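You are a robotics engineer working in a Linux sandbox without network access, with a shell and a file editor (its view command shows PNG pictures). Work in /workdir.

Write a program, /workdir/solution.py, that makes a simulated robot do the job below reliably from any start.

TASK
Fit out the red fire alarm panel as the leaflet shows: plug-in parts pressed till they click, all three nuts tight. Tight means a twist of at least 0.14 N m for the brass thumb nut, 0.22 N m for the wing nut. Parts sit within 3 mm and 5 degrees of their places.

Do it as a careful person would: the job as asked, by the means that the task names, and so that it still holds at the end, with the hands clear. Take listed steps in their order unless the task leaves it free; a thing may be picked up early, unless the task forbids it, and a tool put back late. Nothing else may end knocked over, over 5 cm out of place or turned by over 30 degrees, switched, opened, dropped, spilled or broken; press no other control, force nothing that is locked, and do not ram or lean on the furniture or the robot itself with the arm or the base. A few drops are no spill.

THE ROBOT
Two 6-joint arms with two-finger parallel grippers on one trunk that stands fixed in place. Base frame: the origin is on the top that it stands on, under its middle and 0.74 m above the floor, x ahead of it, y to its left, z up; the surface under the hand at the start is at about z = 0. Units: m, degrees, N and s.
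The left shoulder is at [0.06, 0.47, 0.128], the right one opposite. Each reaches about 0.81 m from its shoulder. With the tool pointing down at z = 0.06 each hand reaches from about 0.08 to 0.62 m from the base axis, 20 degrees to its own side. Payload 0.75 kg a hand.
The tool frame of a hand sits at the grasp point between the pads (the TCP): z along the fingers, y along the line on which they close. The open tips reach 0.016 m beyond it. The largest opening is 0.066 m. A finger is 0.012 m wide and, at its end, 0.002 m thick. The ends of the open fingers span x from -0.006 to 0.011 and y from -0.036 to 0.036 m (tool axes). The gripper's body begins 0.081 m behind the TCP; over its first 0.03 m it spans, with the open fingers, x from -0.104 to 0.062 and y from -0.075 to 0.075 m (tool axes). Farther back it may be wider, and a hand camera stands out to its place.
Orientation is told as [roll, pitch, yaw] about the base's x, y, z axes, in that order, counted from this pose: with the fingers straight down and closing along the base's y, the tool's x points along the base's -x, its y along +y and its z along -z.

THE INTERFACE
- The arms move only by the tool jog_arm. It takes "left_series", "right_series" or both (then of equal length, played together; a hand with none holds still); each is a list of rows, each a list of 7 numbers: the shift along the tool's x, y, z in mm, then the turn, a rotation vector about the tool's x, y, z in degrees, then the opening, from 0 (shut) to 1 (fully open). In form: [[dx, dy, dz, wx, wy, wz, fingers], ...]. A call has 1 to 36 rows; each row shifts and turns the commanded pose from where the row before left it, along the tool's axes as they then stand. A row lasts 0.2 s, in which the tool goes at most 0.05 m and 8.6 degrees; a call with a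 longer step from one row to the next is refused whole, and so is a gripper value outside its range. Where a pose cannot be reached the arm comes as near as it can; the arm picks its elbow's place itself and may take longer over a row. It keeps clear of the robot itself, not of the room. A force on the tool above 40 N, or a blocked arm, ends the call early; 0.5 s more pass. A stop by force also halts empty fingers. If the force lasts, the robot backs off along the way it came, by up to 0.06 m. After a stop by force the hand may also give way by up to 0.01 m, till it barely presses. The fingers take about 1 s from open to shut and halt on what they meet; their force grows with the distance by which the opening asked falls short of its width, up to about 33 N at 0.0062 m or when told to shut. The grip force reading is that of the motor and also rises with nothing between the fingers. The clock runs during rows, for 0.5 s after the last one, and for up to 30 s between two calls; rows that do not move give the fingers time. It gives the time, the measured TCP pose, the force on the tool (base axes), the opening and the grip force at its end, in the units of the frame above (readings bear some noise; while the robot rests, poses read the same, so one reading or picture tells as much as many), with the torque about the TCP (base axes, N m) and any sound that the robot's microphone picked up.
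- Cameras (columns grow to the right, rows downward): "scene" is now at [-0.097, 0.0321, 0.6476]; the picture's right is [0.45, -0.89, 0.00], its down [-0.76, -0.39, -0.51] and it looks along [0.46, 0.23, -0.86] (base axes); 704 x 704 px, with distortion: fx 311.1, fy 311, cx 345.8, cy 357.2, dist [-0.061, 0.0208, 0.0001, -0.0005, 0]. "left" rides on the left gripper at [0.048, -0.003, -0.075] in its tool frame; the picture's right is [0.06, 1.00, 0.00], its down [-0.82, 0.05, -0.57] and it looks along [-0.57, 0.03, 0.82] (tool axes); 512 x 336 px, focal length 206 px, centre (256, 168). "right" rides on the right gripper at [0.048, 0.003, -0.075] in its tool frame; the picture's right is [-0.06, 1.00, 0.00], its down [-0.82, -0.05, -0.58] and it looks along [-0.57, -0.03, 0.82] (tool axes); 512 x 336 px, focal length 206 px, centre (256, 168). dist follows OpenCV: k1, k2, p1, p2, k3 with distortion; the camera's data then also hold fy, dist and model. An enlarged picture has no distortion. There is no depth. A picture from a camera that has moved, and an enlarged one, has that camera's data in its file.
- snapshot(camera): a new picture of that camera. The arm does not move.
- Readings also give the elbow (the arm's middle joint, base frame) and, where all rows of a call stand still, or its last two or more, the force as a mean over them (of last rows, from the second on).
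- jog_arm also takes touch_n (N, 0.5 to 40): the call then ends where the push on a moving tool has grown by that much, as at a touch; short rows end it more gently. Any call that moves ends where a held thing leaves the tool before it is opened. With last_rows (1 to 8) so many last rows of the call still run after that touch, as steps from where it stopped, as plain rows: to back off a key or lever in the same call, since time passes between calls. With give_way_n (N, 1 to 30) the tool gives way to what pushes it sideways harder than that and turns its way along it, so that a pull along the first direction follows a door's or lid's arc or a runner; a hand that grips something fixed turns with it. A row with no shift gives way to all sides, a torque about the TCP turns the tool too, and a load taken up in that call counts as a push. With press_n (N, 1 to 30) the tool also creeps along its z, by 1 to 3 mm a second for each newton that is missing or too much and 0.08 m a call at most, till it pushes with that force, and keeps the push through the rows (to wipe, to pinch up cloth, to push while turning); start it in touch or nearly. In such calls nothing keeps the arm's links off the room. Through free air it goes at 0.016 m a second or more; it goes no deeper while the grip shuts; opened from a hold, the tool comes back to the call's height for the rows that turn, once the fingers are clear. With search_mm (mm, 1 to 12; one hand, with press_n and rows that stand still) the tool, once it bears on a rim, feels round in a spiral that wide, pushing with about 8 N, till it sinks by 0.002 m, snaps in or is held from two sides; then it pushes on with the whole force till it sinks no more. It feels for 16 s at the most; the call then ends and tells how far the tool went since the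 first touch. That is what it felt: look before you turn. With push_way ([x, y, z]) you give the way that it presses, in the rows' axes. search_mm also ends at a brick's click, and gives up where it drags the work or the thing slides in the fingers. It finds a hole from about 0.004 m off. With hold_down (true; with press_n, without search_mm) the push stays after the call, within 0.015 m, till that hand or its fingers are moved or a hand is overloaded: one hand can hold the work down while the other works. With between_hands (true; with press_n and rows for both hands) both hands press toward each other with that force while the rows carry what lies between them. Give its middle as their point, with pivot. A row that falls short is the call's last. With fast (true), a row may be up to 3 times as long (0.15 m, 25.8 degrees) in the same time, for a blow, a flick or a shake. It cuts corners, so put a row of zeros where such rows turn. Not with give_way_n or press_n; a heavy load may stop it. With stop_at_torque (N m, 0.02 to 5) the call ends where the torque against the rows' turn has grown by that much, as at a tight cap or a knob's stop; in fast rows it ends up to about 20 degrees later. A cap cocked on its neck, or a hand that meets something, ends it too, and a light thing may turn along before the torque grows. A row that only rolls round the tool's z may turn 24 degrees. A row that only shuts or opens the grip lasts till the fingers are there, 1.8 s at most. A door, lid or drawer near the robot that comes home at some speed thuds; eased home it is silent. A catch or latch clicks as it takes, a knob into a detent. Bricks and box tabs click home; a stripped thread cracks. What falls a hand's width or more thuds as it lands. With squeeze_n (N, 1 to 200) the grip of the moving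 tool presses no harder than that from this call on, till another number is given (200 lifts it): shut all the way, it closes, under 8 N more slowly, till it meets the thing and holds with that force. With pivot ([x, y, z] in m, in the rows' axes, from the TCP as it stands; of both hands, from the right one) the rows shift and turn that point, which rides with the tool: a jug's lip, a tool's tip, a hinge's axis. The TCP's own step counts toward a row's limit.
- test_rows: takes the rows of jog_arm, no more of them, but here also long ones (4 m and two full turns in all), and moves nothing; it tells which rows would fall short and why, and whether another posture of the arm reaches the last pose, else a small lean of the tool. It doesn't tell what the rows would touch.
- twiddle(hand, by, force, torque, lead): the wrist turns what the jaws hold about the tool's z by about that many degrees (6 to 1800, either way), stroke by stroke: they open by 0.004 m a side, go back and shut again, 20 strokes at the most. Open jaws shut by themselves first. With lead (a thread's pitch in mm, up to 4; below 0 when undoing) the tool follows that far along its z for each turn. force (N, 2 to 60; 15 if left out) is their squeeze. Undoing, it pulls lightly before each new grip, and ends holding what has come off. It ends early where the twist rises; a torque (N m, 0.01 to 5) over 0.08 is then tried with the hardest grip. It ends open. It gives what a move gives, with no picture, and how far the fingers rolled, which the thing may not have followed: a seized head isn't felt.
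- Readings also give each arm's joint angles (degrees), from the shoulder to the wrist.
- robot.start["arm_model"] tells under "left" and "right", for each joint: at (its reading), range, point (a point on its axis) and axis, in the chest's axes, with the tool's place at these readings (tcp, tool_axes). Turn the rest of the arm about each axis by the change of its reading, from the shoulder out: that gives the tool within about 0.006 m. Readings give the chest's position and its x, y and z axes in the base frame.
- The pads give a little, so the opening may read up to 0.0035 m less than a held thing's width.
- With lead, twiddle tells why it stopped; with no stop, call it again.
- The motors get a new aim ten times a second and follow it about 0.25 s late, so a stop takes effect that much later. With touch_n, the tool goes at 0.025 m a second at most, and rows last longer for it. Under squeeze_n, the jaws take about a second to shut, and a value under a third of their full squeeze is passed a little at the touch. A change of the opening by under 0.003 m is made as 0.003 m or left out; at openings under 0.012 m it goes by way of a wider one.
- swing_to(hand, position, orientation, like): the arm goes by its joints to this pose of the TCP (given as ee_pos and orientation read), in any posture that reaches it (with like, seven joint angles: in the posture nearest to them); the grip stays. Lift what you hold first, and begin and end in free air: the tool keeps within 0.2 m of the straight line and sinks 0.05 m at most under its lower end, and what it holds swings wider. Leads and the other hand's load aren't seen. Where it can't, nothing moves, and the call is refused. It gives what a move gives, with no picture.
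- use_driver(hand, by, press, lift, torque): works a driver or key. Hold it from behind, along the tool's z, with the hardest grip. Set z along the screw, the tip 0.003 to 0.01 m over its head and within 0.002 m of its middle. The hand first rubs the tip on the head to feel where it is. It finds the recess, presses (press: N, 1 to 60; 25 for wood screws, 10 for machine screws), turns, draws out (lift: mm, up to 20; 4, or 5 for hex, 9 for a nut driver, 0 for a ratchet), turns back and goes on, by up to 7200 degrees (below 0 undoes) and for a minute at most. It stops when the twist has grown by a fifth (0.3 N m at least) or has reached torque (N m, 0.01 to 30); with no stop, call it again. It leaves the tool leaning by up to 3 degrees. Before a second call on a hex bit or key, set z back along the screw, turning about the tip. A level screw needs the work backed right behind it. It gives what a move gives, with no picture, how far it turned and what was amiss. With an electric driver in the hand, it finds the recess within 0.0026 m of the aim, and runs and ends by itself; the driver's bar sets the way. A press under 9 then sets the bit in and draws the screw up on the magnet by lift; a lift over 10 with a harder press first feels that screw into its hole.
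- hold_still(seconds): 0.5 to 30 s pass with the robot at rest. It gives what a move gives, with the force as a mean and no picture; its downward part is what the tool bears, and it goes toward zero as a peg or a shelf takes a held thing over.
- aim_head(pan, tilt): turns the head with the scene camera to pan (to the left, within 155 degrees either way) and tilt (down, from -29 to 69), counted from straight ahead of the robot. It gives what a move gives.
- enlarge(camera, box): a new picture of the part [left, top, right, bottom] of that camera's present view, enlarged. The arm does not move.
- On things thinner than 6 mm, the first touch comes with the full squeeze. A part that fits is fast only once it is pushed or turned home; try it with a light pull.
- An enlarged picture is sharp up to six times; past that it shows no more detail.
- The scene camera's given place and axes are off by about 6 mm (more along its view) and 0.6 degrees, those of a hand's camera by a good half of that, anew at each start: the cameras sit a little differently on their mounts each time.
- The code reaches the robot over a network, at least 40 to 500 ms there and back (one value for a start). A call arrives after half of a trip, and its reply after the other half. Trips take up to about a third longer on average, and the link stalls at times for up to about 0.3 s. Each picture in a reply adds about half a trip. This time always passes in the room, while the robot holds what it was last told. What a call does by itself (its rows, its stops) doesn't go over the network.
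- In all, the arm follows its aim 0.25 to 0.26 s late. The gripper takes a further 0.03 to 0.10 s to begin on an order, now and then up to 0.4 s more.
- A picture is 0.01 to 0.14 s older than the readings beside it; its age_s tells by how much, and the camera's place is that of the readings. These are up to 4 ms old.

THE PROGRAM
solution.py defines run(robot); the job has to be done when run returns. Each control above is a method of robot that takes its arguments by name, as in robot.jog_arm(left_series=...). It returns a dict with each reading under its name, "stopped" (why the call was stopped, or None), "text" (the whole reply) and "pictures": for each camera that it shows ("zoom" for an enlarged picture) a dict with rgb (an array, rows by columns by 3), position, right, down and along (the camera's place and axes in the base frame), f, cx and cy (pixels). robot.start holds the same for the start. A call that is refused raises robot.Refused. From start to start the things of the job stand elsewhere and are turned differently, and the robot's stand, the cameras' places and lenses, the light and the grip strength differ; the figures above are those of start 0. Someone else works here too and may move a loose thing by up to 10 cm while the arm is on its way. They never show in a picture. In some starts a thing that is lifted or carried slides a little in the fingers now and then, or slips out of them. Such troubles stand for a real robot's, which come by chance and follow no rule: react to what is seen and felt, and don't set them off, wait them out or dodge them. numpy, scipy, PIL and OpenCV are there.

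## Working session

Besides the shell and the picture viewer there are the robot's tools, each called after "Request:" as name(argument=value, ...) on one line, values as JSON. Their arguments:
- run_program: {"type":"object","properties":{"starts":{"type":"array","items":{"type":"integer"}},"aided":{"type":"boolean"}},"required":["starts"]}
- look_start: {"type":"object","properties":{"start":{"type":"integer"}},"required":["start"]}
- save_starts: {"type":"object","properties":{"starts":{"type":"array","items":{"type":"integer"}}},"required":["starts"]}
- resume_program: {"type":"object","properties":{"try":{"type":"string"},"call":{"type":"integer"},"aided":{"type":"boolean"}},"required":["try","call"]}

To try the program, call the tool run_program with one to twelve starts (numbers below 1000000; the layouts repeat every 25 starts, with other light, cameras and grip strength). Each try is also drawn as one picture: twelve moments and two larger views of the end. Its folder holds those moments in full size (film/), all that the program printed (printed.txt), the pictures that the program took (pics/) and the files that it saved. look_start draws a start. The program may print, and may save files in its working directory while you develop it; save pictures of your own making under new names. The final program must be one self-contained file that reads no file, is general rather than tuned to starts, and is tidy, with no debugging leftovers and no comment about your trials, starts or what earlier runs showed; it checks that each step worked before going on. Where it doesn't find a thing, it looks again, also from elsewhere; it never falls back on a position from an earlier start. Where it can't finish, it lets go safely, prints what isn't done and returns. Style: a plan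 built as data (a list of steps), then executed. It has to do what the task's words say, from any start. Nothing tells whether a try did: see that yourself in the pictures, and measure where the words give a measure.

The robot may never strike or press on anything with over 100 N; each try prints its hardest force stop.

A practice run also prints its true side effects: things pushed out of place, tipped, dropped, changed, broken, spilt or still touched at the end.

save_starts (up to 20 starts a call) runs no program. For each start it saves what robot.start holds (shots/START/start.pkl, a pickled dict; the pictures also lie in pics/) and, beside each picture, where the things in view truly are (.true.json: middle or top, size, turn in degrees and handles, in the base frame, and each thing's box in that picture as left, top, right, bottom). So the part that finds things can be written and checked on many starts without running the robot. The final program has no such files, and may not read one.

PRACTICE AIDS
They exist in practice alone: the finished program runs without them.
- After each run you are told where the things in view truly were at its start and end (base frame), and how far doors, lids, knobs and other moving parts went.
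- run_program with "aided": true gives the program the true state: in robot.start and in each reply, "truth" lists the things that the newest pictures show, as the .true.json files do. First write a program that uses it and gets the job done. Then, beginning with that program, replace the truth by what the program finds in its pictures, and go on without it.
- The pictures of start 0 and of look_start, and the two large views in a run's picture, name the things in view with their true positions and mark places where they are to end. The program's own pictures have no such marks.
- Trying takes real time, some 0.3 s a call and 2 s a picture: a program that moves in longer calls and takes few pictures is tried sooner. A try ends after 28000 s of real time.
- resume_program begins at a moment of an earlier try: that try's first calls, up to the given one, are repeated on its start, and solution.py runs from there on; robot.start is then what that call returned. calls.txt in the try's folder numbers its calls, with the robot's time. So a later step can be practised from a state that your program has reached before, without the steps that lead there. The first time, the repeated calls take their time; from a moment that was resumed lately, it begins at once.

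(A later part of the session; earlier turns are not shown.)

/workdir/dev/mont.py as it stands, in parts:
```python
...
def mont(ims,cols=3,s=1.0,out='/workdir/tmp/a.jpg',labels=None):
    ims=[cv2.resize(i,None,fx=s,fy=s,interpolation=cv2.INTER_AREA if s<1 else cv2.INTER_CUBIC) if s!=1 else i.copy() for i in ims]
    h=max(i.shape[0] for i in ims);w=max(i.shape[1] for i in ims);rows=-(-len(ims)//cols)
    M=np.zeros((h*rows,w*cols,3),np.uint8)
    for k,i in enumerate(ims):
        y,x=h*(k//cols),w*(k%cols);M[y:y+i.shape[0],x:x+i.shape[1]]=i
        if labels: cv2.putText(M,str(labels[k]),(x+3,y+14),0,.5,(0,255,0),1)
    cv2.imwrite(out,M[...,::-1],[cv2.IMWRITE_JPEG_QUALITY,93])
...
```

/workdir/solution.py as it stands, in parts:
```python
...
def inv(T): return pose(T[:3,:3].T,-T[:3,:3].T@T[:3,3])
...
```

View /workdir/tmp/a.jpg

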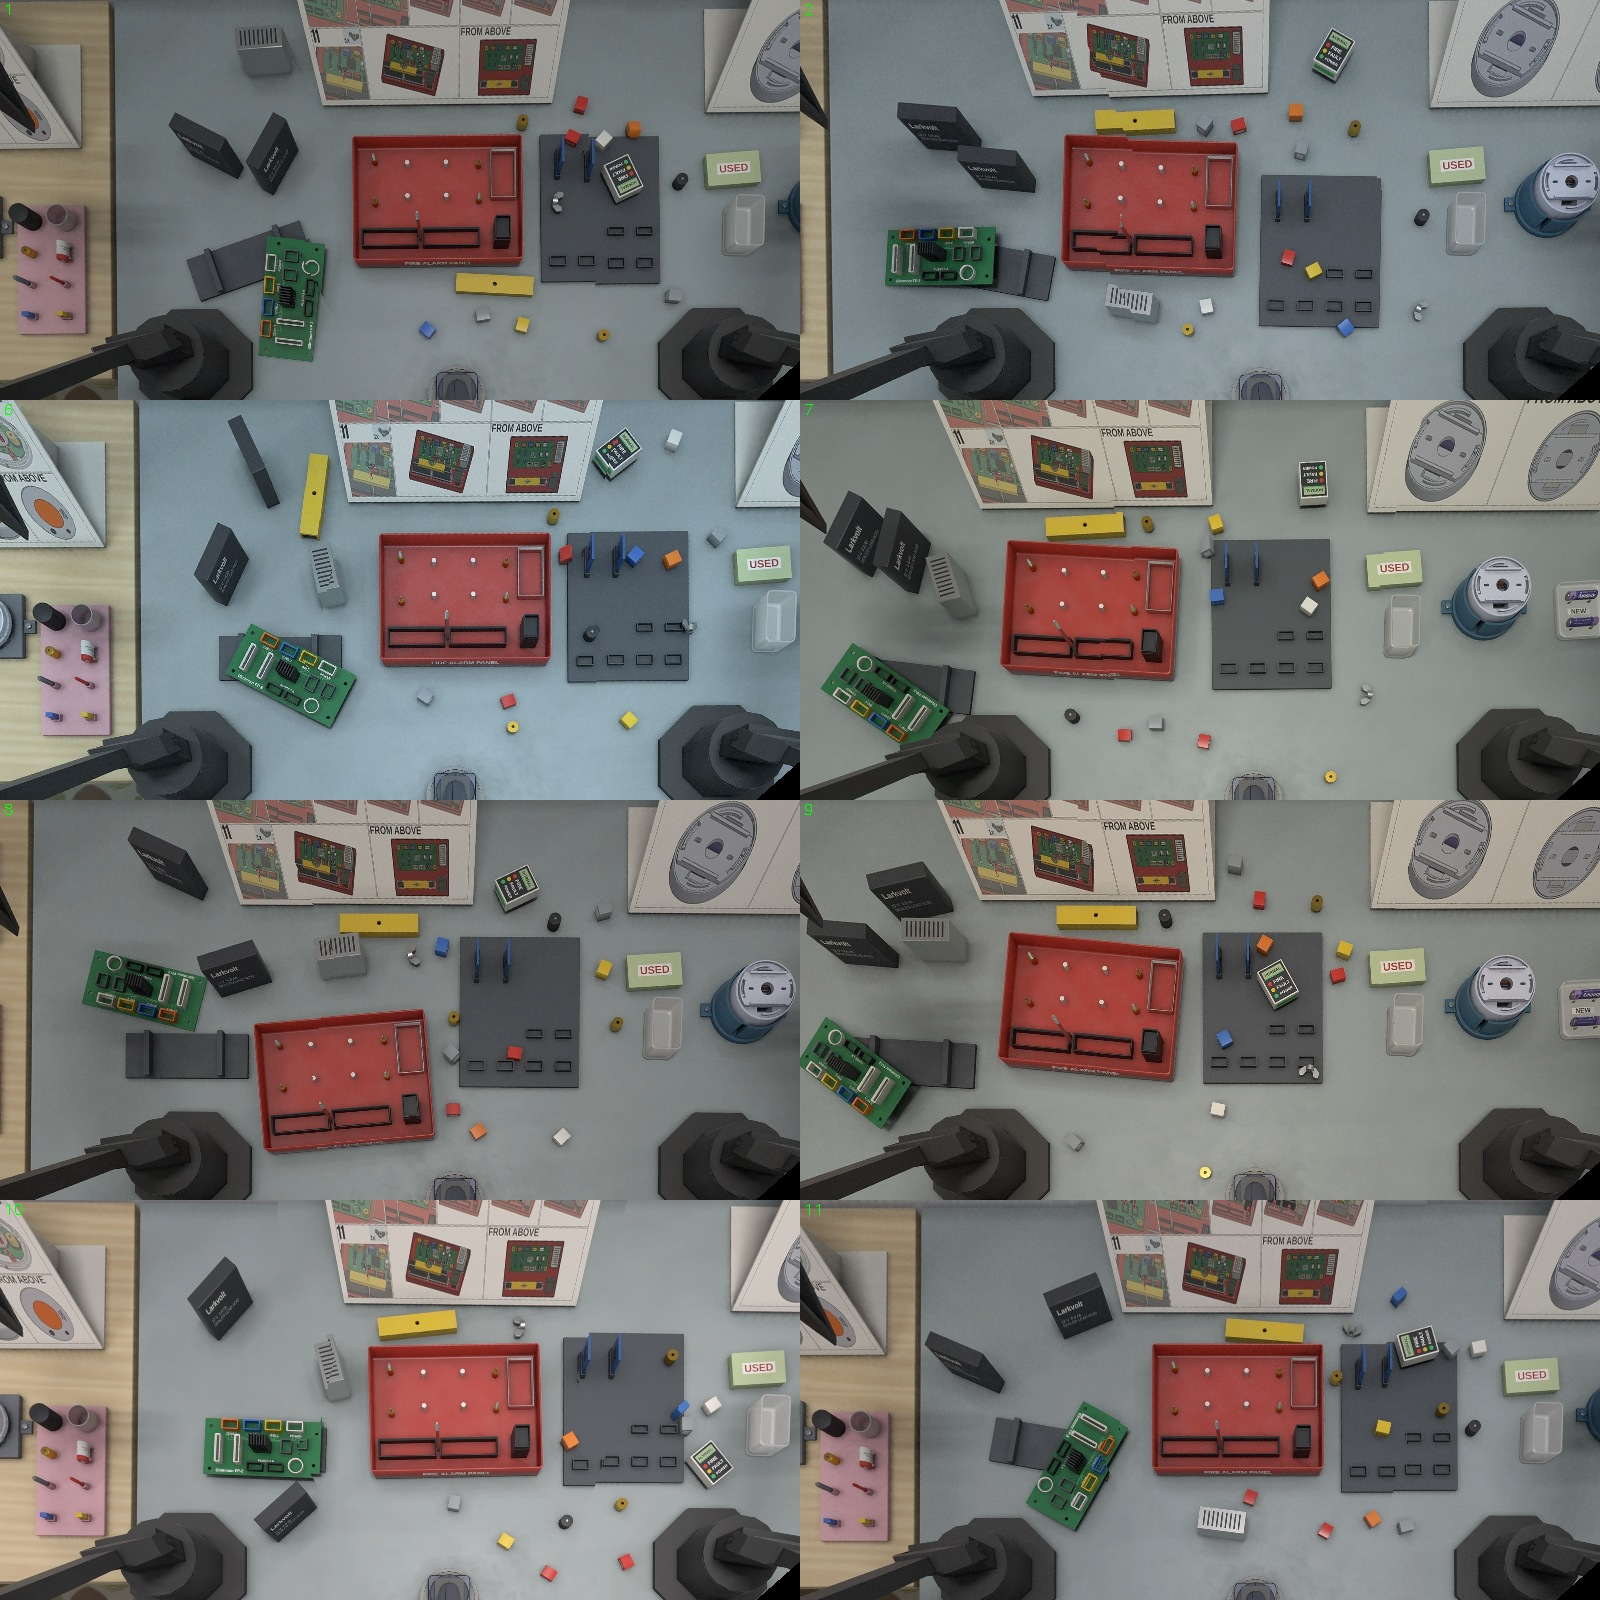

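```bash
mkdir -p /workdir/src && cd /workdir
cat > src/a_geometry.py <<'EOF'
import itertools
import math

import cv2
import numpy as np
from scipy.spatial.transform import Rotation

cv2.setNumThreads(1)

# ---------------------------------------------------------------------------
# Geometry. Poses are 4 x 4 matrices, lengths metres, angles radians.
# ---------------------------------------------------------------------------

MM = 0.001
DEG = math.pi / 180
UP = np.array([0.0, 0.0, 1.0])
TOOL_DOWN = np.diag([-1.0, 1.0, -1.0])


def unit(v):
    v = np.asarray(v, float)
    return v / (np.linalg.norm(v, axis=-1, keepdims=True) + 1e-12)


def norm(v):
    return float(np.linalg.norm(v))


def rotation(vector):
    return cv2.Rodrigues(np.asarray(vector, float))[0]


def rotation_vector(matrix):
    return Rotation.from_matrix(matrix[:3, :3]).as_rotvec()


def pose(position=(0, 0, 0), axes=None):
    T = np.eye(4)
    T[:3, 3] = position
    if axes is not None:
        T[:3, :3] = axes[:3, :3]
    return T


def shift(x=0.0, y=0.0, z=0.0):
    return pose((x, y, z))


def turn(x=0.0, y=0.0, z=0.0):
    return pose(axes=rotation((x, y, z)))


def inverse(T):
    return pose(-T[:3, :3].T @ T[:3, 3], T[:3, :3].T)


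def apply(T, points):
    return np.asarray(points) @ T[:3, :3].T + T[:3, 3]


def nudged(T, step, about=None):
    """T shifted by step[:3] and turned by step[3:] about a point, all in base axes."""
    about = T[:3, 3] if about is None else about
    R = rotation(step[3:])
    return pose(about + R @ (T[:3, 3] - about) + step[:3], R @ T[:3, :3])


def difference(A, B):
    """The step that takes pose B to pose A."""
    return np.r_[A[:3, 3] - B[:3, 3], rotation_vector(A[:3, :3] @ B[:3, :3].T)]


def heading(T):
    return math.atan2(T[1, 0], T[0, 0])


def lean(T):
    """The angle between a pose's z and the vertical."""
    return math.acos(np.clip(T[2, 2], -1, 1))


def skew(v):
    return np.array([[0, -v[2], v[1]], [v[2], 0, -v[0]], [-v[1], v[0], 0]])


EOF
cat > src/b_solids.py <<'EOF'
# ---------------------------------------------------------------------------
# Shapes: every thing is a set of convex solids, written down in millimetres.
# ---------------------------------------------------------------------------

MOST_FACES = 26


class Solid:
    """The convex body between two polygons with matching corners."""

    def __init__(self, first, second, colour, bevel=0.0, rims=(True, True), sides=True):
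        a, b = np.array(first, float) * MM, np.array(second, float) * MM
        self.corners = np.vstack([a, b])
        self.colour, self.bevel = colour, bevel * MM
        a2, b2 = np.roll(a, -1, 0), np.roll(b, -1, 0)
        normals = unit(np.vstack([np.cross(b2 - a, b - a2), np.cross(a, a2).sum(0), np.cross(b, b2).sum(0)]))
        middles = np.vstack([(a + a2 + b + b2) / 4, a.mean(0), b.mean(0)])
        normals *= np.sign(((middles - self.corners.mean(0)) * normals).sum(1))[:, None]
        self.planes = np.c_[normals, -(normals * middles).sum(1)]
        self.edges = []
        for i in range(len(a)):
            if rims[0]:
                self.edges.append((a[i], a2[i], normals[i], normals[-2]))
            if rims[1]:
                self.edges.append((b[i], b2[i], normals[i], normals[-1]))
            if sides is True or (sides and i in sides):
                self.edges.append((a[i], b[i], normals[i], normals[(i - 1) % len(a)]))


def oblong(x, y, length, width, z):
    return [(x + i * length / 2, y + j * width / 2, z) for i, j in ((-1, -1), (1, -1), (1, 1), (-1, 1))]


def circle(x, y, diameter, z, corners=24, start=0.0):
    angles = start + np.arange(corners) * 2 * math.pi / corners
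    return [(x + diameter / 2 * math.cos(a), y + diameter / 2 * math.sin(a), z) for a in angles]


def box(x, y, length, width, low, high, colour, bevel=0.0, **edges):
    return [Solid(oblong(x, y, length, width, low), oblong(x, y, length, width, high), colour, bevel, **edges)]


def rod(x, y, diameter, low, high, colour, tip=None, corners=24, start=0.0, bevel=0.0, **edges):
    return [Solid(circle(x, y, diameter, low, corners, start), circle(x, y, tip or diameter, high, corners, start),
                  colour, bevel, **edges)]


def walls(outline, profile, colour, bevel=0.0, sides=True):
    """A closed wall: outline(inset, z) gives its corners, profile its cross-section as (inset, z)."""
    rings = np.array([outline(inset, z) for inset, z in profile])
    return [Solid(rings[:, i - 1], rings[:, i], colour, bevel, (False, False), sides) for i in range(rings.shape[1])]


def rim_profile(low, high, wall, lead, drop):
    return [(0, low), (0, high), (wall - lead, high), (wall, high - drop), (wall, low)]


def socket(x, y, length, width, low, high, wall, lead, drop, colour):
    """An oblong collar round an opening of the given size, with a lead-in."""
    return walls(lambda inset, z: oblong(x, y, length + 2 * (wall - inset), width + 2 * (wall - inset), z),
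                 rim_profile(low, high, wall, lead, drop), colour)


class Shape:
    """Solids, with points along their edges for matching against pictures."""

    def __init__(self, solids, spacing=2.0):
        self.solids = solids
        self.planes = np.tile([0.0, 0.0, 0.0, -1.0], (len(solids), MOST_FACES, 1))
        for i, solid in enumerate(solids):
            self.planes[i, :len(solid.planes)] = solid.planes
        self.colours = np.array([s.colour for s in solids], float)
        self.low = np.array([s.corners.min(0) for s in solids])
        self.high = np.array([s.corners.max(0) for s in solids])
        picks = np.array(list(itertools.product((0, 1), repeat=3)))
        self.boxes = np.where(picks[None], self.high[:, None], self.low[:, None])
        self.size = self.high.max(0) - self.low.min(0)
        self.middle = (self.high.max(0) + self.low.min(0)) / 2
        rows = []
        for i, solid in enumerate(solids):
            for p, q, a, b in solid.edges:
                length = norm(q - p)
                trim = min(0.25, 1.2 * MM / length)
                count = max(1, int(length * (1 - 2 * trim) / (spacing * MM) + 0.37))
                for t in trim + (1 - 2 * trim) * (np.arange(count) + 0.5) / count:
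                    rows.append([*(p + t * (q - p)), *((q - p) / length), *a, *b, solid.bevel, i])
        rows = np.array(rows).reshape(-1, 14)
        self.points, self.along, self.face_a, self.face_b = (rows[:, i:i + 3] for i in (0, 3, 6, 9))
        self.bevel, self.owner = rows[:, 12], rows[:, 13].astype(int)


EOF
cat > src/d_vision.py <<'EOF'
# ---------------------------------------------------------------------------
# Vision: shapes are matched to the edges of pictures.
# ---------------------------------------------------------------------------

def tone(rgb):
    """Colours on a scale where equal ratios look about equally far apart."""
    return np.log(np.asarray(rgb, np.float32) + np.float32(22))


def camera_pose(picture):
    axes = np.stack([picture["right"], picture["down"], picture["along"]], 1)
    return pose(picture["position"], Rotation.from_matrix(axes).as_matrix())


class View:
    """A picture without distortion, its camera's pose, and (shape, pose) pairs that may hide things in it."""

    def __init__(self, picture, T=None, screens=()):
        self.rgb = np.asarray(picture["rgb"])
        self.height, self.width = self.rgb.shape[:2]
        self.f = picture["f"]
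        self.centre = np.array([picture["cx"], picture["cy"]]) - 0.5
        self.T = camera_pose(picture) if T is None else T
        self.screens = list(screens)
        self.tones = cv2.GaussianBlur(tone(self.rgb), (0, 0), 0.8)
        self.slopes = {}
        steps = np.linalg.norm(self.tones[::4, 2::4] - self.tones[::4, :-2:4], axis=2) / 2
        self.grain = max(float(np.median(steps)), 0.003)

    def pixels(self, points):
        q = (np.asarray(points) - self.T[:3, 3]) @ self.T[:3, :3]
        return self.centre + self.f * q[..., :2] / np.maximum(q[..., 2:], 1e-3)

    def depth(self, points):
        return (np.asarray(points) - self.T[:3, 3]) @ self.T[:3, 2]

    def rays(self, pixels):
        flat = (np.asarray(pixels) - self.centre) / self.f
        return np.concatenate([flat, np.ones_like(flat[..., :1])], -1) @ self.T[:3, :3].T

    def on_level(self, pixels, z):
        rays = self.rays(pixels)
        return self.T[:3, 3] + rays * ((z - self.T[2, 3]) / rays[..., 2:])

    def inside(self, pixels, margin=3):
        return ((pixels > margin) & (pixels < np.array([self.width, self.height]) - 1 - margin)).all(-1)

    def sample(self, image, pixels):
        grid = np.asarray(pixels, np.float32)
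        grid = grid if grid.ndim == 3 else grid[:, None]
        values = cv2.remap(image, grid[..., 0], grid[..., 1], cv2.INTER_LINEAR, borderMode=cv2.BORDER_REPLICATE)
        return values if np.ndim(pixels) == 3 else values[:, 0]

    def cast(self, pixels, bodies):
        """What each pixel would show: depth, number of the body and of its solid, colour and face normal."""
        count = len(pixels)
        depth, which, part = np.full(count, 9.0), np.full(count, -1), np.full(count, -1)
        colour, normal = np.zeros((count, 3)), np.zeros((count, 3))
        rays = self.rays(pixels)
        for number, (shape, T) in enumerate(bodies):
            corners = apply(T, shape.boxes)
            spots = self.pixels(corners)
            low, high = spots.min(1), spots.max(1)
            ray, solid = np.nonzero((pixels[:, :1] > low[:, 0]) & (pixels[:, :1] < high[:, 0])
                                    & (pixels[:, 1:] > low[:, 1]) & (pixels[:, 1:] < high[:, 1]))
            if not len(ray):
                continue
            eye = apply(inverse(T), self.T[:3, 3])
            outside = (shape.planes[..., :3] @ eye + shape.planes[..., 3])[solid]
            rate = np.einsum("ijk,ik->ij", shape.planes[solid, :, :3], rays[ray] @ T[:3, :3])
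            reach = -outside / np.where(np.abs(rate) < 1e-9, 1e-9, rate)
            entering = np.where(rate <= -1e-9, reach, -9.0)
            face, near = entering.argmax(1), entering.max(1)
            hit = (near < np.where(rate > -1e-9, reach, 9.0).min(1)) & (near > 0) & (near < depth[ray])
            order = np.flatnonzero(hit)[np.argsort(-near[hit])]
            ray, solid = ray[order], solid[order]
            depth[ray], which[ray], part[ray] = near[order], number, solid
            colour[ray] = shape.colours[solid]
            normal[ray] = shape.planes[solid, face[order], :3] @ T[:3, :3].T
        return depth, which, part, colour, normal

    def slope(self, scale):
        """How much edge there is in each of eight directions, at a reduced size."""
        if scale not in self.slopes:
            small = cv2.resize(self.tones, None, fx=1 / scale, fy=1 / scale, interpolation=cv2.INTER_AREA)
            gx, gy = cv2.Scharr(small, -1, 1, 0) / 32, cv2.Scharr(small, -1, 0, 1) / 32
            xx, xy, yy = (gx * gx).sum(2), (gx * gy).sum(2), (gy * gy).sum(2)
            strength = np.sqrt(np.hypot(xx - yy, 2 * xy))
            strength = strength ** 2 / (strength ** 2 + np.float32(0.012 + 2.5 * self.grain / scale) ** 2)
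            angle = np.arctan2(2 * xy, xx - yy)
            maps = [strength * np.maximum(np.cos(angle - np.float32(k * math.pi / 4)), 0) ** 2 for k in range(8)]
            self.slopes[scale] = [cv2.GaussianBlur(m, (0, 0), 0.7) for m in maps]
        return self.slopes[scale]


class Outline:
    """The edge points of a shape that a view should show, with the change of colour across each."""

    def __init__(self, view, shape, T, others=(), most=700):
        R = T[:3, :3]
        eye = apply(inverse(T), view.T[:3, 3])
        sight = unit(eye - shape.points)
        front_a, front_b = (sight * shape.face_a).sum(1) > 0, (sight * shape.face_b).sum(1) > 0
        bend = (shape.face_a * shape.face_b).sum(1)
        points = apply(T, shape.points)
        pixels = view.pixels(points)
        wanted = (front_a ^ front_b) | (front_a & front_b & (bend < 0.9))
        wanted &= view.inside(pixels) & (view.depth(points) > 0.02) & (np.abs((sight * shape.along).sum(1)) < 0.97)
        index = np.flatnonzero(wanted)
        if len(index) > 2 * most:
            index = index[np.linspace(0, len(index) - 1, 2 * most).astype(int)]
        points, pixels = points[index], pixels[index]
        along = unit(view.pixels(points + shape.along[index] @ R.T * 1e-4) - pixels)
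        across = np.c_[-along[:, 1], along[:, 0]]
        bodies = [(shape, T), *others, *view.screens]
        probes = np.vstack([pixels - 1.3 * across, pixels + 1.3 * across, pixels])
        depth, which, _, colour, normal = (a.reshape(3, len(index), *a.shape[1:]) for a in view.cast(probes, bodies))
        own = view.depth(points)
        shown = (depth[2] > own - 0.4 * MM) & (depth[:2] > own * (1 - 8 / view.f) - MM).all(0)
        shown &= (which <= len(others)).all(0)
        shades = tone(colour * (0.62 + 0.38 * np.clip(normal[..., 2:], -0.5, 1)))
        change = shades[1] - shades[0]
        bare = (which[:2] < 0).any(0)
        hue = shades - shades.mean(2, keepdims=True)
        change[bare] = (hue[1] - hue[0])[bare]
        shown &= bare | (np.abs(change).max(1) > 0.01) | ((normal[0] * normal[1]).sum(1) < 0.9)
        shown &= (which[:2] >= 0).any(0)
        index = index[shown]
        outward = unit(shape.face_a[index] + shape.face_b[index])
        limb = unit(np.cross(sight[index], shape.along[index]))
        limb *= np.sign((limb * outward).sum(1))[:, None]
        bulge = np.where((front_a ^ front_b)[index, None], limb, outward)
        inward = (shape.face_a[index] + shape.face_b[index]) / np.maximum(1 + bend[index, None], 0.5)
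        self.index = index
        self.points = apply(T, shape.points[index] + shape.bevel[index, None] * (bulge - inward))
        self.pixels, self.across, self.change = view.pixels(self.points), across[shown], change[shown]
        self.weight = np.where(bare | (np.abs(change).max(1) > 0.2), 1.0, 0.6)[shown]
        self.view = view

    def measure(self, reach):
        """Finds the picture's edges across each point, up to so many pixels away."""
        view = self.view
        steps = np.arange(-reach - 2, reach + 3.0)
        line = self.pixels[:, None] + steps[:, None] * self.across[:, None]
        side = 1.5 * self.across[:, None, ::-1] * (1, -1)
        profile = sum(view.sample(view.tones, line + k * side) for k in (-1, 0, 1)) / 3
        slope = (profile[:, 2:] - profile[:, :-2]) / 2
        size = np.linalg.norm(slope, axis=2)
        before, here, after = size[:, :-2], size[:, 1:-1], size[:, 2:]
        peak = (here > before) & (here >= after)
        self.offsets = steps[2:-2] + np.clip(0.5 * (after - before) / np.maximum(2 * here - before - after, 1e-6), -1, 1)
        agree = (slope[:, 1:-1] * unit(self.change)[:, None]).sum(2) / (here + 1e-6)
        trust = 0.95 * np.minimum(np.linalg.norm(self.change, axis=1) / 0.7, 1)[:, None]
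        clear = here ** 2 / (here ** 2 + (0.006 + 2 * view.grain) ** 2) * (0.6 + 0.4 * here / (here + 0.1))
        self.votes = peak * clear * (1 - trust * np.clip(0.6 - agree, 0, 1))

    def rates(self, about):
        """Pixels across the edge for each of the six parts of a step of the shape."""
        view = self.view
        flat = (self.pixels - view.centre) / view.f
        push = np.c_[self.across, -(flat * self.across).sum(1)] @ view.T[:3, :3].T
        push *= (view.f / view.depth(self.points))[:, None]
        return np.c_[push, np.cross(self.points - about, push)]

    def match(self, moved, spread):
        """The likeliest edge offset for each point, and the faith in it."""
        odds = self.votes * np.exp(-0.5 * ((self.offsets - moved[:, None]) / spread) ** 2)
        total = odds.sum(1)
        return (odds * self.offsets).sum(1) / (total + 1e-9), self.weight * total / (total + 0.25)

    def agreement(self, moved, spread=1.0):
        return (self.votes * np.exp(-0.5 * ((self.offsets - moved[:, None]) / spread) ** 2)).max(1)


def doubt(position, angle, axes=None):
    """The stiffness that holds a fit to its guess, from the likely errors along and about each axis."""
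    stiffness = np.diag(1 / np.r_[np.broadcast_to(position, 3), np.broadcast_to(angle, 3)] ** 2)
    frame = np.kron(np.eye(2), np.eye(3) if axes is None else axes[:3, :3])
    return frame @ stiffness @ frame.T


class Fit:
    """A pose found in pictures: score is the share of the expected edges that are there."""

    def __init__(self, T, score=0.0, count=0, stiffness=None):
        self.T, self.score, self.count, self.stiffness = T, score, count, stiffness


def refine(views, shape, T, stiffness, others=(), spreads=(3.0, 1.5, 0.9), guess=None):
    """Moves a shape till its edges lie on those of the views."""
    guess = T if guess is None else guess
    fit = Fit(T)
    for spread in spreads:
        outlines = [o for o in (Outline(v, shape, T, others) for v in views) if len(o.points)]
        if sum(len(o.points) for o in outlines) < 8:
            return Fit(T)
        for outline in outlines:
            outline.measure(int(2.5 * spread + 2))
        rates = [o.rates(T[:3, 3]) for o in outlines]
        step, away = np.zeros(6), difference(T, guess)
        for _ in range(5):
            seen, pull = np.zeros((6, 6)), -stiffness @ away
            for outline, J in zip(outlines, rates):
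                offset, faith = outline.match(J @ step, spread)
                faith = faith / (0.5 + spread) ** 2
                seen, pull = seen + (J.T * faith) @ J, pull + J.T @ (faith * offset)
            step = np.linalg.solve(seen + stiffness, pull)
        T = nudged(T, step)
        weights = np.concatenate([o.weight for o in outlines])
        agree = np.concatenate([o.agreement(J @ step) for o, J in zip(outlines, rates)])
        fit = Fit(T, float(agree @ weights / weights.sum()), len(weights), seen)
    return fit


def search(view, shape, poses, reach, others=(), grain=0.7 * MM, keep=3, level=True):
    """Slides each pose over the view by up to reach; gives the best few as (score, pose)."""
    found = []
    for T in poses:
        middle = apply(T, shape.middle)
        size = view.f / max(float(view.depth(middle)), 0.02)
        scale = int(np.clip(round(grain * size), 1, 6))
        outline = Outline(view, shape, T, others, most=160)
        if len(outline.points) < 8:
            continue
        maps = view.slope(scale)
        span = max(1, int(reach * size / scale))
        spots = np.rint((outline.pixels + 0.5) / scale - 0.5).astype(int)
        ways = np.rint(np.arctan2(outline.across[:, 1], outline.across[:, 0]) * 8 / math.pi).astype(int) % 8
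        total = np.zeros((2 * span + 1, 2 * span + 1), np.float32)
        height, width = maps[0].shape
        for (u, v), way, weight in zip(spots, ways, outline.weight):
            left, top = max(u - span, 0), max(v - span, 0)
            patch = maps[way][top:min(v + span + 1, height), left:min(u + span + 1, width)]
            top, left = top - v + span, left - u + span
            total[top:top + patch.shape[0], left:left + patch.shape[1]] += np.float32(weight) * patch
        total /= outline.weight.sum()
        for _ in range(min(keep, 2)):
            v, u = np.unravel_index(total.argmax(), total.shape)
            pixel = view.pixels(middle) + scale * np.array([u - span, v - span])
            there = view.on_level(pixel, middle[2]) if level else view.T[:3, 3] + view.rays(pixel) * view.depth(middle)
            found.append((float(total[v, u]), pose(there - middle) @ T))
            total[max(v - 3, 0):v + 4, max(u - 3, 0):u + 4] = 0
    return sorted(found, key=lambda f: -f[0])[:keep]


EOF
cat > dev/lib.py <<'EOF'
import sys,glob,pickle,time,os
os.environ.setdefault('OMP_NUM_THREADS','1')
for _f in sorted(glob.glob('/workdir/src/*.py')): exec(compile(open(_f).read(),_f,'exec'))
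sys.path.insert(0,'/workdir/dev')
from mont import mont
np.set_printoptions(precision=3,suppress=True,linewidth=200)
def load(run):
    L=pickle.load(open((glob.glob(f'/workdir/runs/{run}/log.pkl')+glob.glob(f'/workdir/runs/{run}*/log.pkl'))[0],'rb'))
    for p in L:
        if 'rgb' in p and np.ndim(p['rgb'])<3: p['rgb']=cv2.imdecode(p['rgb'],1)
    return L
def draw(view,bodies,s=1,g=.7,crop=None):
    im=(255*(view.rgb/255.)**g).astype('u1');im=cv2.resize(im,None,fx=s,fy=s,interpolation=cv2.INTER_CUBIC);allp=[]
    for i,(shape,T) in enumerate(bodies):
        o=Outline(view,shape,T,[b for j,b in enumerate(bodies) if j!=i],most=3000)
        if not len(o.points): continue
        o.measure(3);a=o.agreement(np.zeros(len(o.points)));allp.append(o.pixels)
        for p,k in zip((o.pixels+.5)*s-.5,a): cv2.circle(im,(int(round(p[0]*16)),int(round(p[1]*16))),12,(0,255,0) if k>.35 else (255,0,255),-1,cv2.LINE_AA,4)
    if crop and allp:
        c=(allp[0].min(0)+allp[0].max(0))/2*s;im=cv2.getRectSubPix(im,(crop,crop) if np.isscalar(crop) else crop,(float(round(c[0]))+.5,float(round(c[1]))+.5))
    return im
def bundle(build,params,groups,free=None,spreads=(3,2,1.5,1,1,.8),spacing=2.,hold=2.,stiff=None):
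    """groups: list of [views,T]; refines params (mm) and each T."""
    free=list(free or params);p0=dict(params)
    for spread in spreads:
        shape=Shape(build(params),spacing);D=[]
        for k in free:
            for e in (1e-4,-1e-4):
                s2=Shape(build({**params,k:params[k]+e}),spacing)
                if len(s2.points)==len(shape.points): D.append((s2.points-shape.points)/e);break
        D=np.stack(D,-1);data=[]
        for g in groups:
            os_=[o for o in (Outline(v,shape,g[1],most=1500) for v in g[0]) if len(o.points)>5]
            for o in os_: o.measure(int(2.5*spread+2))
            data.append([(o,np.c_[J,np.einsum('ni,nik->nk',J[:,:3]@g[1][:3,:3],D[o.index])]) for o in os_ for J in [o.rates(g[1][:3,3])]])
        n=len(free);dp=np.zeros(n);steps=np.zeros((len(groups),6));K=doubt(.02,.1) if stiff is None else stiff
        for it in range(5):
            H=np.eye(n)/hold**2;b=-np.array([params[k]-p0[k] for k in free])/hold**2;keep=[]
            for d,st in zip(data,steps):
                A=np.zeros((6+n,6+n));c=np.zeros(6+n);A[:6,:6]=K
                for o,J in d:
                    off,w=o.match(J@np.r_[st,dp],spread);w=w/(.5+spread)**2;A+=(J.T*w)@J;c+=J.T@(w*off)
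                Ai=np.linalg.inv(A[:6,:6]);H+=A[6:,6:]-A[6:,:6]@Ai@A[:6,6:];b+=c[6:]-A[6:,:6]@Ai@c[:6];keep.append((Ai,A[:6,6:],c[:6]))
            dp=np.linalg.solve(H,b);steps=np.array([Ai@(c-B@dp) for Ai,B,c in keep])
        for k,d in zip(free,dp): params[k]+=d
        for g,st in zip(groups,steps): g[1]=nudged(g[1],st)
    sd=np.sqrt(np.diag(np.linalg.inv(H)))
    print(' '.join(f'{k}={params[k]:.2f}'+(f'({s:.2f})' if s>.08 else '') for k,s in zip(free,sd)))
    return params
EOF
python3 - <<'EOF'
exec(open('/workdir/dev/lib.py').read())
L=load('006_start6')
F=[p for p in L if p['tag']=='fingers']
print([(p['reply']['left_opening']) for p in F])
mont([(255*(F[i]['rgb']/255)**.5).astype('u1') for i in (0,4,8,12)],2,1.5)
EOF
```

```text
[0.066, 0.066, 0.053, 0.053, 0.04, 0.04, 0.03, 0.03, 0.02, 0.02, 0.01, 0.01, 0.0, 0.0]
```

View /workdir/tmp/a.jpg

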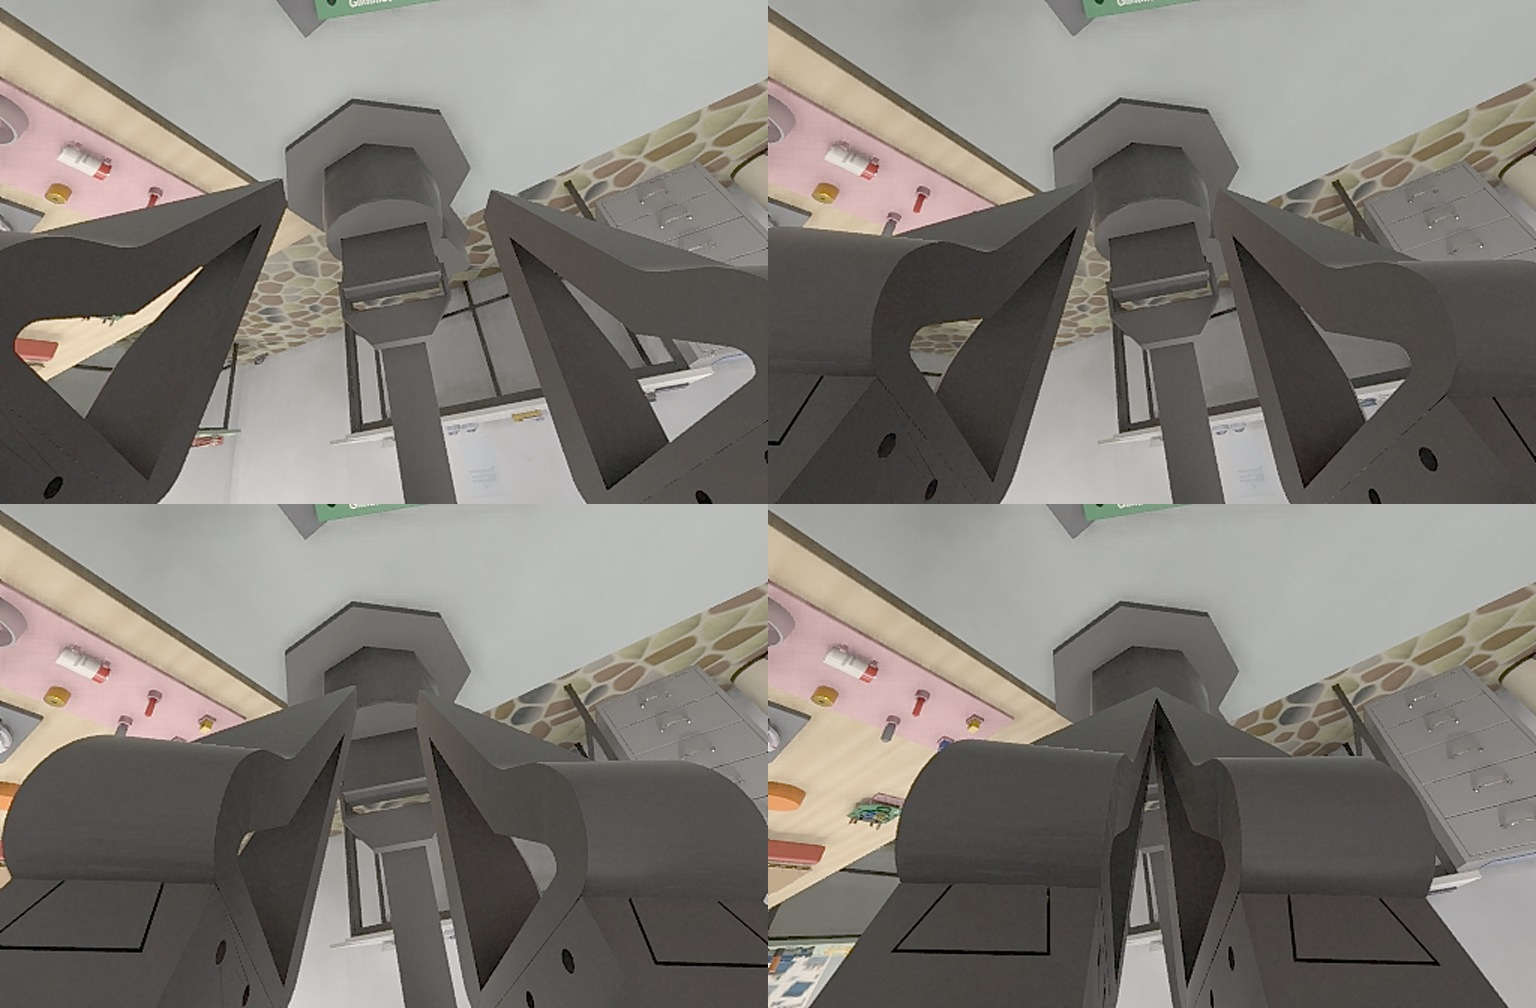

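```bash
cd /workdir && cat > tmp/t.py <<'EOF'
exec(open('/workdir/dev/lib.py').read())
L=load('006_start6')
F=[p for p in L if p['tag']=='fingers']
M=inverse(F[0]['read'])@camera_pose(F[0]);print(M[:3,3])
v=View(F[0],M)
def tri(obs):
    A=np.zeros((3,3));b=np.zeros(3)
    for s,o,u,w in obs:
        d=unit(v.rays((np.array([u,w])+.5)/1.5-.5));e=M[:3,3]*1000-[0,s*o/2,0]
        Q=np.eye(3)-np.outer(d,d);A+=Q;b+=Q@e
    return np.linalg.solve(A,b).round(1)
P=dict(tipf=[(-1,66,281,179),(-1,39.6,325,181),(-1,19.8,355,183)],tipfr=[(1,66,492,190),(1,39.6,452,188),(1,19.8,421,187)],
 tipb=[(-1,66,287,205),(-1,19.8,356,203)],tipbr=[(1,66,487,205),(1,19.8,417,203)],
 apex=[(-1,66,262,223),(-1,39.6,310,226),(-1,19.8,343,229)],apexr=[(1,66,510,238),(1,39.6,467,236),(1,19.8,431,233)],
 bot=[(-1,66,150,478),(-1,39.6,225,482),(-1,19.8,286,484),(-1,0,348,484)],botr=[(1,66,607,490),(1,39.6,537,488),(1,19.8,481,486),(1,0,418,484)],
 knee=[(-1,66,128,246),(-1,39.6,227,255),(-1,19.8,287,254)],kneer=[(1,66,645,270),(1,39.6,567,266),(1,19.8,501,263)],
 bulge=[(-1,39.6,167,241),(-1,19.8,250,244),(-1,0,352,250)],bulger=[(1,39.6,622,262),(1,19.8,547,258),(1,0,444,254)],
 bout=[(-1,19.8,85,233),(-1,0,207,236)],base=[(-1,39.6,107,374),(-1,19.8,216,380),(-1,0,332,386)],baseo=[(-1,19.8,5,368),(-1,0,133,374)])
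for k,o in P.items(): print(k,tri(o))
EOF
python3 tmp/t.py
```

```text
[ 0.048 -0.003 -0.075]
tipf [ 9.7  1.  16.9]
tipfr [ 9.3  2.1 18.2]
tipb [ 0.8  1.1 18.8]
tipbr [ 4.5  1.2 16.6]
apex [ 2.2 -1.3  1.6]
apexr [2.5 4.3 0.6]
bot [-14.4  -5.  -54.8]
botr [-13.8   7.6 -54.8]
knee [ 20.6  -4.9 -37.7]
kneer [ 20.5   7.7 -36.9]
bulge [ 29.1  -5.  -47.5]
bulger [ 29.7   5.4 -48.3]
bout [ 33.5 -16.4 -53.2]
base [ 22.4  -5.7 -59.1]
baseo [ 24.9 -21.2 -60.3]
```

```bash
cd /workdir && python3 - <<'EOF'
import re
s=open('src/d_vision.py').read()
s=s.replace('''    """Moves a shape till its edges lie on those of the views."""
    guess = T if guess is None else guess
''','''    """Moves a shape (or one shape for each view) till its edges lie on those of the views."""
    guess = T if guess is None else guess
    shapes = shape if isinstance(shape, list) else [shape] * len(views)
''').replace("(Outline(v, shape, T, others) for v in views)","(Outline(v, s, T, others) for v, s in zip(views, shapes))")
open('src/d_vision.py','w').write(s)
s=open('dev/lib.py').read()
a=s.index("        shape=Shape(build(params),spacing);D=[]");b=s.index("        n=len(free)")
s=s[:a]+'''        cache={}
        def get(key):
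            if key not in cache:
                bd=(lambda p:build(p,key)) if key is not None else build
                shape=Shape(bd(params),spacing);D=[]
                for k in free:
                    for e in (1e-4,-1e-4):
                        s2=Shape(bd({**params,k:params[k]+e}),spacing)
                        if len(s2.points)==len(shape.points): D.append((s2.points-shape.points)/e);break
                    else: D.append(0*shape.points)
                cache[key]=shape,np.stack(D,-1)
            return cache[key]
        data=[]
        for g in groups:
            d=[]
            for v in g[0]:
                shape,D=get(getattr(v,'key',None));o=Outline(v,shape,g[1],getattr(v,'others',()),most=1500)
                if len(o.points)<6: continue
                o.measure(int(2.5*spread+2));J=o.rates(g[1][:3,3])
                d.append((o,np.c_[J,np.einsum('ni,nik->nk',J[:,:3]@g[1][:3,:3],D[o.index])]))
            data.append(d)
'''+s[b:]
open('dev/lib.py','w').write(s)
EOF
cat > tmp/fing.py <<'EOF'
exec(open('/workdir/dev/lib.py').read())
FP=dict(tf=9.5,tb=1.5,tz=16.0,tt=2.0,slope=8.7,kx=20.6,ko=19.,bx=-19.,bo=20.,y0=0.)
def fing(p,o):
    out=[]
    for s in(-1,1):
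        y=lambda z,e=0:s*(o/2+p['y0']+(p['tz']-z)*p['slope']/100+e)
        tip=[(p['tb'],y(p['tz']),p['tz']),(p['tf'],y(p['tz']),p['tz']),(p['tf'],y(p['tz'],p['tt']),p['tz']),(p['tb'],y(p['tz'],p['tt']),p['tz'])]
        z=-34;bx=p['tb']+(p['bx']-p['tb'])*50/71;kx=p['kx']
        root=[(bx,y(z),z),(kx,y(z),z),(kx,y(z,p['ko']),z),(bx,y(z,p['ko']),z)]
        out.append(Solid(tip,root,(35,35,35),rims=(True,False),sides=(0,2)))
    return out
groups=[]
for run in ('006_start5','006_start6'):
    F=[p for p in load(run) if p['tag']=='fingers'];M=inverse(F[0]['read'])@camera_pose(F[0]);vs=[]
    for p,w in zip(F,np.repeat([1,.8,.6,.45,.3,.15,0],2)):
        if w>.2: v=View(p,M);v.key=66*w;vs.append(v)
    groups.append([vs,shift(0,0.0015 if '6' in run[-1] else 0,0)])
for g in groups:
    s,g[1]=search(g[0][0],Shape(fing(FP,66)),[pose()],.005,level=False)[0];print(s,g[1][:3,3])
bundle(fing,FP,groups,free=['tf','tb','tt','slope','ko','bx','y0'],spreads=(8,5,3,2,1.5,1,1),stiff=doubt(.003,.0005),hold=5)
for g in groups: print(difference(g[1],pose())*1000)
mont([draw(v,[(Shape(fing(FP,v.key)),g[1])],1,.5) for g in groups for v in (g[0][0],g[0][5],g[0][8])],3)
EOF
python3 tmp/fing.py
```

```text
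0.7886239290237427 [-0.    -0.003  0.   ]
0.6190541386604309 [-0.001  0.001 -0.   ]
tf=10.74(0.26) tb=0.64(0.27) tt=1.69(0.19) slope=9.77(0.38) ko=18.85(0.72) bx=-24.38(0.68) y0=0.10
[ 0.641 -3.639 -3.351  3.252 -0.674 -3.7  ]
[-0.954  1.18   1.757  1.274  0.686 -1.464]
```

View /workdir/tmp/a.jpg

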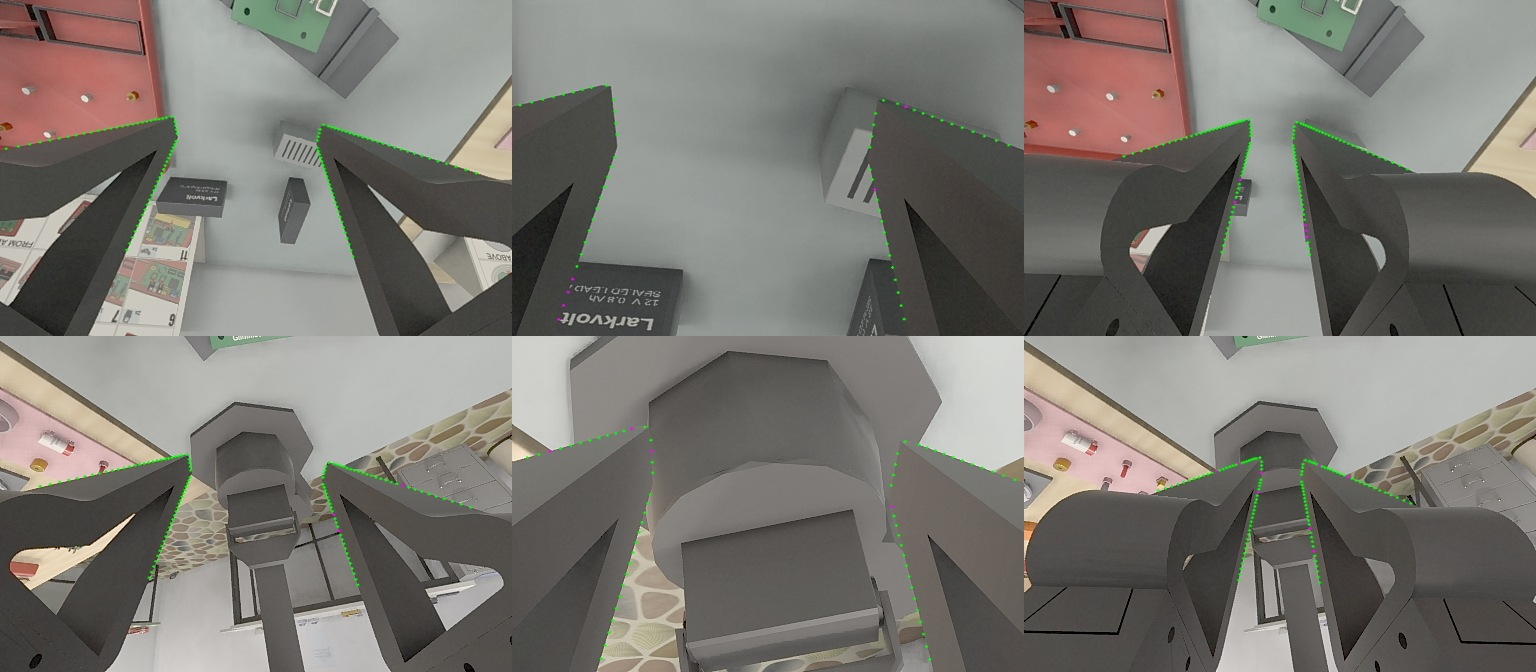

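```bash
cd /workdir && cat > dev/models0.py <<'EOF'
RED=(160,45,45);BLACK=(30,30,34);WHITE=(225,225,225);STEEL=(170,170,175);BRASS=(150,115,30);GREEN=(45,115,65)
FP=dict(tf=10.7,tb=0.64,tz=16.0,tt=1.7,slope=9.5,kx=20.6,ko=18.85,bx=-24.,y0=0.1)
def fing(p,o,grow=0):
    out=[]
    for s in(-1,1):
        y=lambda z,e=0:s*(o/2+p['y0']+(p['tz']-z)*p['slope']/100+e)
        sec=lambda z,b,f,t:[(b-grow,y(z,-grow),z),(f+grow,y(z,-grow),z),(f+grow,y(z,t+grow),z),(b-grow,y(z,t+grow),z)]
        bx=p['tb']+(p['bx']-p['tb'])*50/71
        out.append(Solid(sec(p['tz']+grow,p['tb'],p['tf'],p['tt']),sec(-34,bx,p['kx'],p['ko']),(35,35,35),rims=(True,False),sides=(0,2)))
        if grow:
            out.append(Solid(sec(-34,bx,p['kx'],p['ko']),sec(-48,-22,31,22),(35,35,35)))
            out.append(Solid(sec(-48,-22,31,22),sec(-62,-24,31,22),(35,35,35)))
    return out
CP=dict(L=300,W=220,H=30,wall=3,floor=3,wx0=-55,wx1=15,wy0=14,wy1=74,wd=8,ph=13,hd=11,s1x=-114,s1y=80,s2x=74,s2y=8,p1x=-114,p1y=2,p2x=74,p2y=72,sh=25,sd=5,pd=4.5,pph=22,
 tx=-32,ty=-62,th=84,td=6,b1x=-86.5,b2x=23.5,by=-62,bl=103.6,bw=32.6,bh=14,bwall=3,blead=2,bdrop=2,ux=118,uy=54,ul=45.6,uw=87.6,uh=11,uwall=3,ulead=2,udrop=2,
 dx=113.5,dy=-60,dl=28,dw=39,dh=32,fl=28,fw=39,fh=39,fwall=2.5,flead=1,fdrop=1)
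def sock(x,y,l,w,lo,hi,wall,lead,drop,c): return socket(x,y,l-2*wall,w-2*wall,lo,hi,wall,lead,drop,c)
def case(p):
    g=type('o',(),p);f=g.floor
    S=walls(lambda i,z:oblong(0,0,g.L-2*i,g.W-2*i,z),[(0,0),(0,g.H),(g.wall,g.H),(g.wall,0)],RED,1.2,sides=(0,1,2))+box(0,0,g.L-4,g.W-4,0,f,RED,rims=(False,False),sides=False)
    for x in(g.wx0,g.wx1):
        for y in(g.wy0,g.wy1): S+=rod(x,y,g.wd,f,g.ph,WHITE,corners=16)
    for x,y,d,h in((g.s1x,g.s1y,g.sd,g.sh),(g.s2x,g.s2y,g.sd,g.sh),(g.p1x,g.p1y,g.pd,g.pph),(g.p2x,g.p2y,g.pd,g.pph)):
        S+=rod(x,y,g.hd,f,g.ph,BRASS,corners=6,start=np.pi/6)+rod(x,y,d,g.ph,h-1,STEEL,corners=16,rims=(False,False))+rod(x,y,d-2,h-1,h,STEEL,corners=16,rims=(False,False),sides=False)
    S+=rod(g.tx,g.ty,g.td,f,g.th,STEEL,corners=16,bevel=1)
    for x in(g.b1x,g.b2x): S+=sock(x,g.by,g.bl,g.bw,f,g.bh,g.bwall,g.blead,g.bdrop,BLACK)
    S+=sock(g.ux,g.uy,g.ul,g.uw,f,g.uh,g.uwall,g.ulead,g.udrop,(160,130,130))
    S+=box(g.dx,g.dy,g.dl,g.dw,f,g.dh,BLACK)+sock(g.dx,g.dy,g.fl,g.fw,g.dh,g.fh,g.fwall,g.flead,g.fdrop,BLACK)
    return S
def handview(p):
    v=View(p);o=p['reply'][p['side']+'_opening']*1000
    M=inverse(START[p['side']][0])@START[p['side']][1]
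    v.screens=[(Shape(fing(FP,o,2.5)),v.T@inverse(M))];return v
def setstart(s):
    global START
    st=pickle.load(open(f'/workdir/shots/{s}/start.pkl','rb'))
    START={k:(pose(st[k+'_ee_pos'],Rotation.from_euler('xyz',st[k+'_orientation'],degrees=True).as_matrix()@TOOL_DOWN),camera_pose(st['pictures'][k])) for k in('left','right')}
    return st
def grouped(L,tag):
    G=[]
    for p in L:
        if p['tag']==tag and p['side']!='scene':
            if p['f']<210: G.append([])
            G[-1].append(p)
    return G
EOF
cat > tmp/t.py <<'EOF'
exec(open('/workdir/dev/lib.py').read());exec(open('/workdir/dev/models0.py').read())
sh=Shape(fing(FP,66));D=[]
for s in range(12):
    st=setstart(s)
    for k in START:
        v=View(st['pictures'][k],inverse(START[k][0])@START[k][1])
        T=search(v,sh,[pose()],.008,level=False)[0][1];f=refine([v],sh,T,doubt(.003,.0005));D.append(f.T[:3,3]*1000)
print('fingers',np.mean(D,0),np.std(D,0))
groups=[];sh=Shape(case(CP),3)
for s,C in((5,(.343,-.008,0)),(6,(.35,-.02,0))):
    setstart(s);L=load(f'006_start{s}');T0=pose(C)@turn(z=-np.pi/2)
    for G in grouped(L,'case'):
        vs=[handview(p) for p in G];t=time.time()
        c=search(vs[0],sh,[nudged(T0,np.array([0,0,0,*(vs[0].T[:3,2]*a*DEG)]),vs[0].T[:3,3]) for a in(-4,-2,0,2,4)],.035,grain=.002,level=False)
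        fs=[refine(vs[:1],sh,T,doubt(.01,.06),spreads=(6,4,2,1)) for _,T in c];f=max(fs,key=lambda f:f.score)
        print(G[0]['side'][0],round(f.score,2),(difference(f.T,T0)*[1000,1000,1000,57,57,57]).round(0),end=' ') if f.score<.33 else 0
        if f.score>.33: groups.append([vs,f.T,G,s,T0])
print(len(groups),time.time()-t)
bundle(case,CP,groups[::2],free=[k for k in CP if k not in('L',)],spacing=3)
pickle.dump((CP,[g[1:2]+[[{k:v for k,v in p.items() if k!='rgb'} for p in g[2]]]+g[3:] for g in groups]),open('tmp/case.pkl','wb'))
sh=Shape(case(CP),3)
mont([draw(g[0][1],[(sh,g[1])],1.5) for g in groups[0:24:6]],2)
EOF
time python3 tmp/t.py
```

```text
fingers [-1.63  -0.352  0.079] [2.869 1.854 2.887]
104 0.3235774040222168
W=219.05 H=21.47(0.22) wall=0.63 floor=-0.67(0.22) wx0=-55.45 wx1=15.17 wy0=13.38 wy1=73.80 wd=8.11 ph=8.59(0.22) hd=11.33 s1x=-115.07 s1y=80.02 s2x=74.71 s2y=7.36 p1x=-114.96 p1y=3.30 p2x=74.72 p2y=71.82 sh=25.00(2.00) sd=3.93(0.08) pd=2.09(0.09) pph=22.00(2.00) tx=-32.28 ty=-62.13 th=78.47(0.24) td=5.52 b1x=-87.94 b2x=23.19 by=-62.32 bl=103.77 bw=32.06 bh=9.92(0.22) bwall=2.74 blead=2.00(2.00) bdrop=0.96 ux=120.09 uy=53.68 ul=44.68 uw=87.15 uh=8.97(0.23) uwall=-0.00 ulead=2.00(2.00) udrop=0.04(0.09) dx=113.54 dy=-60.39 dl=26.81(0.16) dw=39.84(0.09) dh=28.63(0.25) fl=24.50(0.16) fw=36.16(0.12) fh=34.68(0.26) fwall=0.01 flead=1.00(2.00) fdrop=0.00(0.16)
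real	1m23.989s
user	1m22.084s
sys	0m1.864s
```

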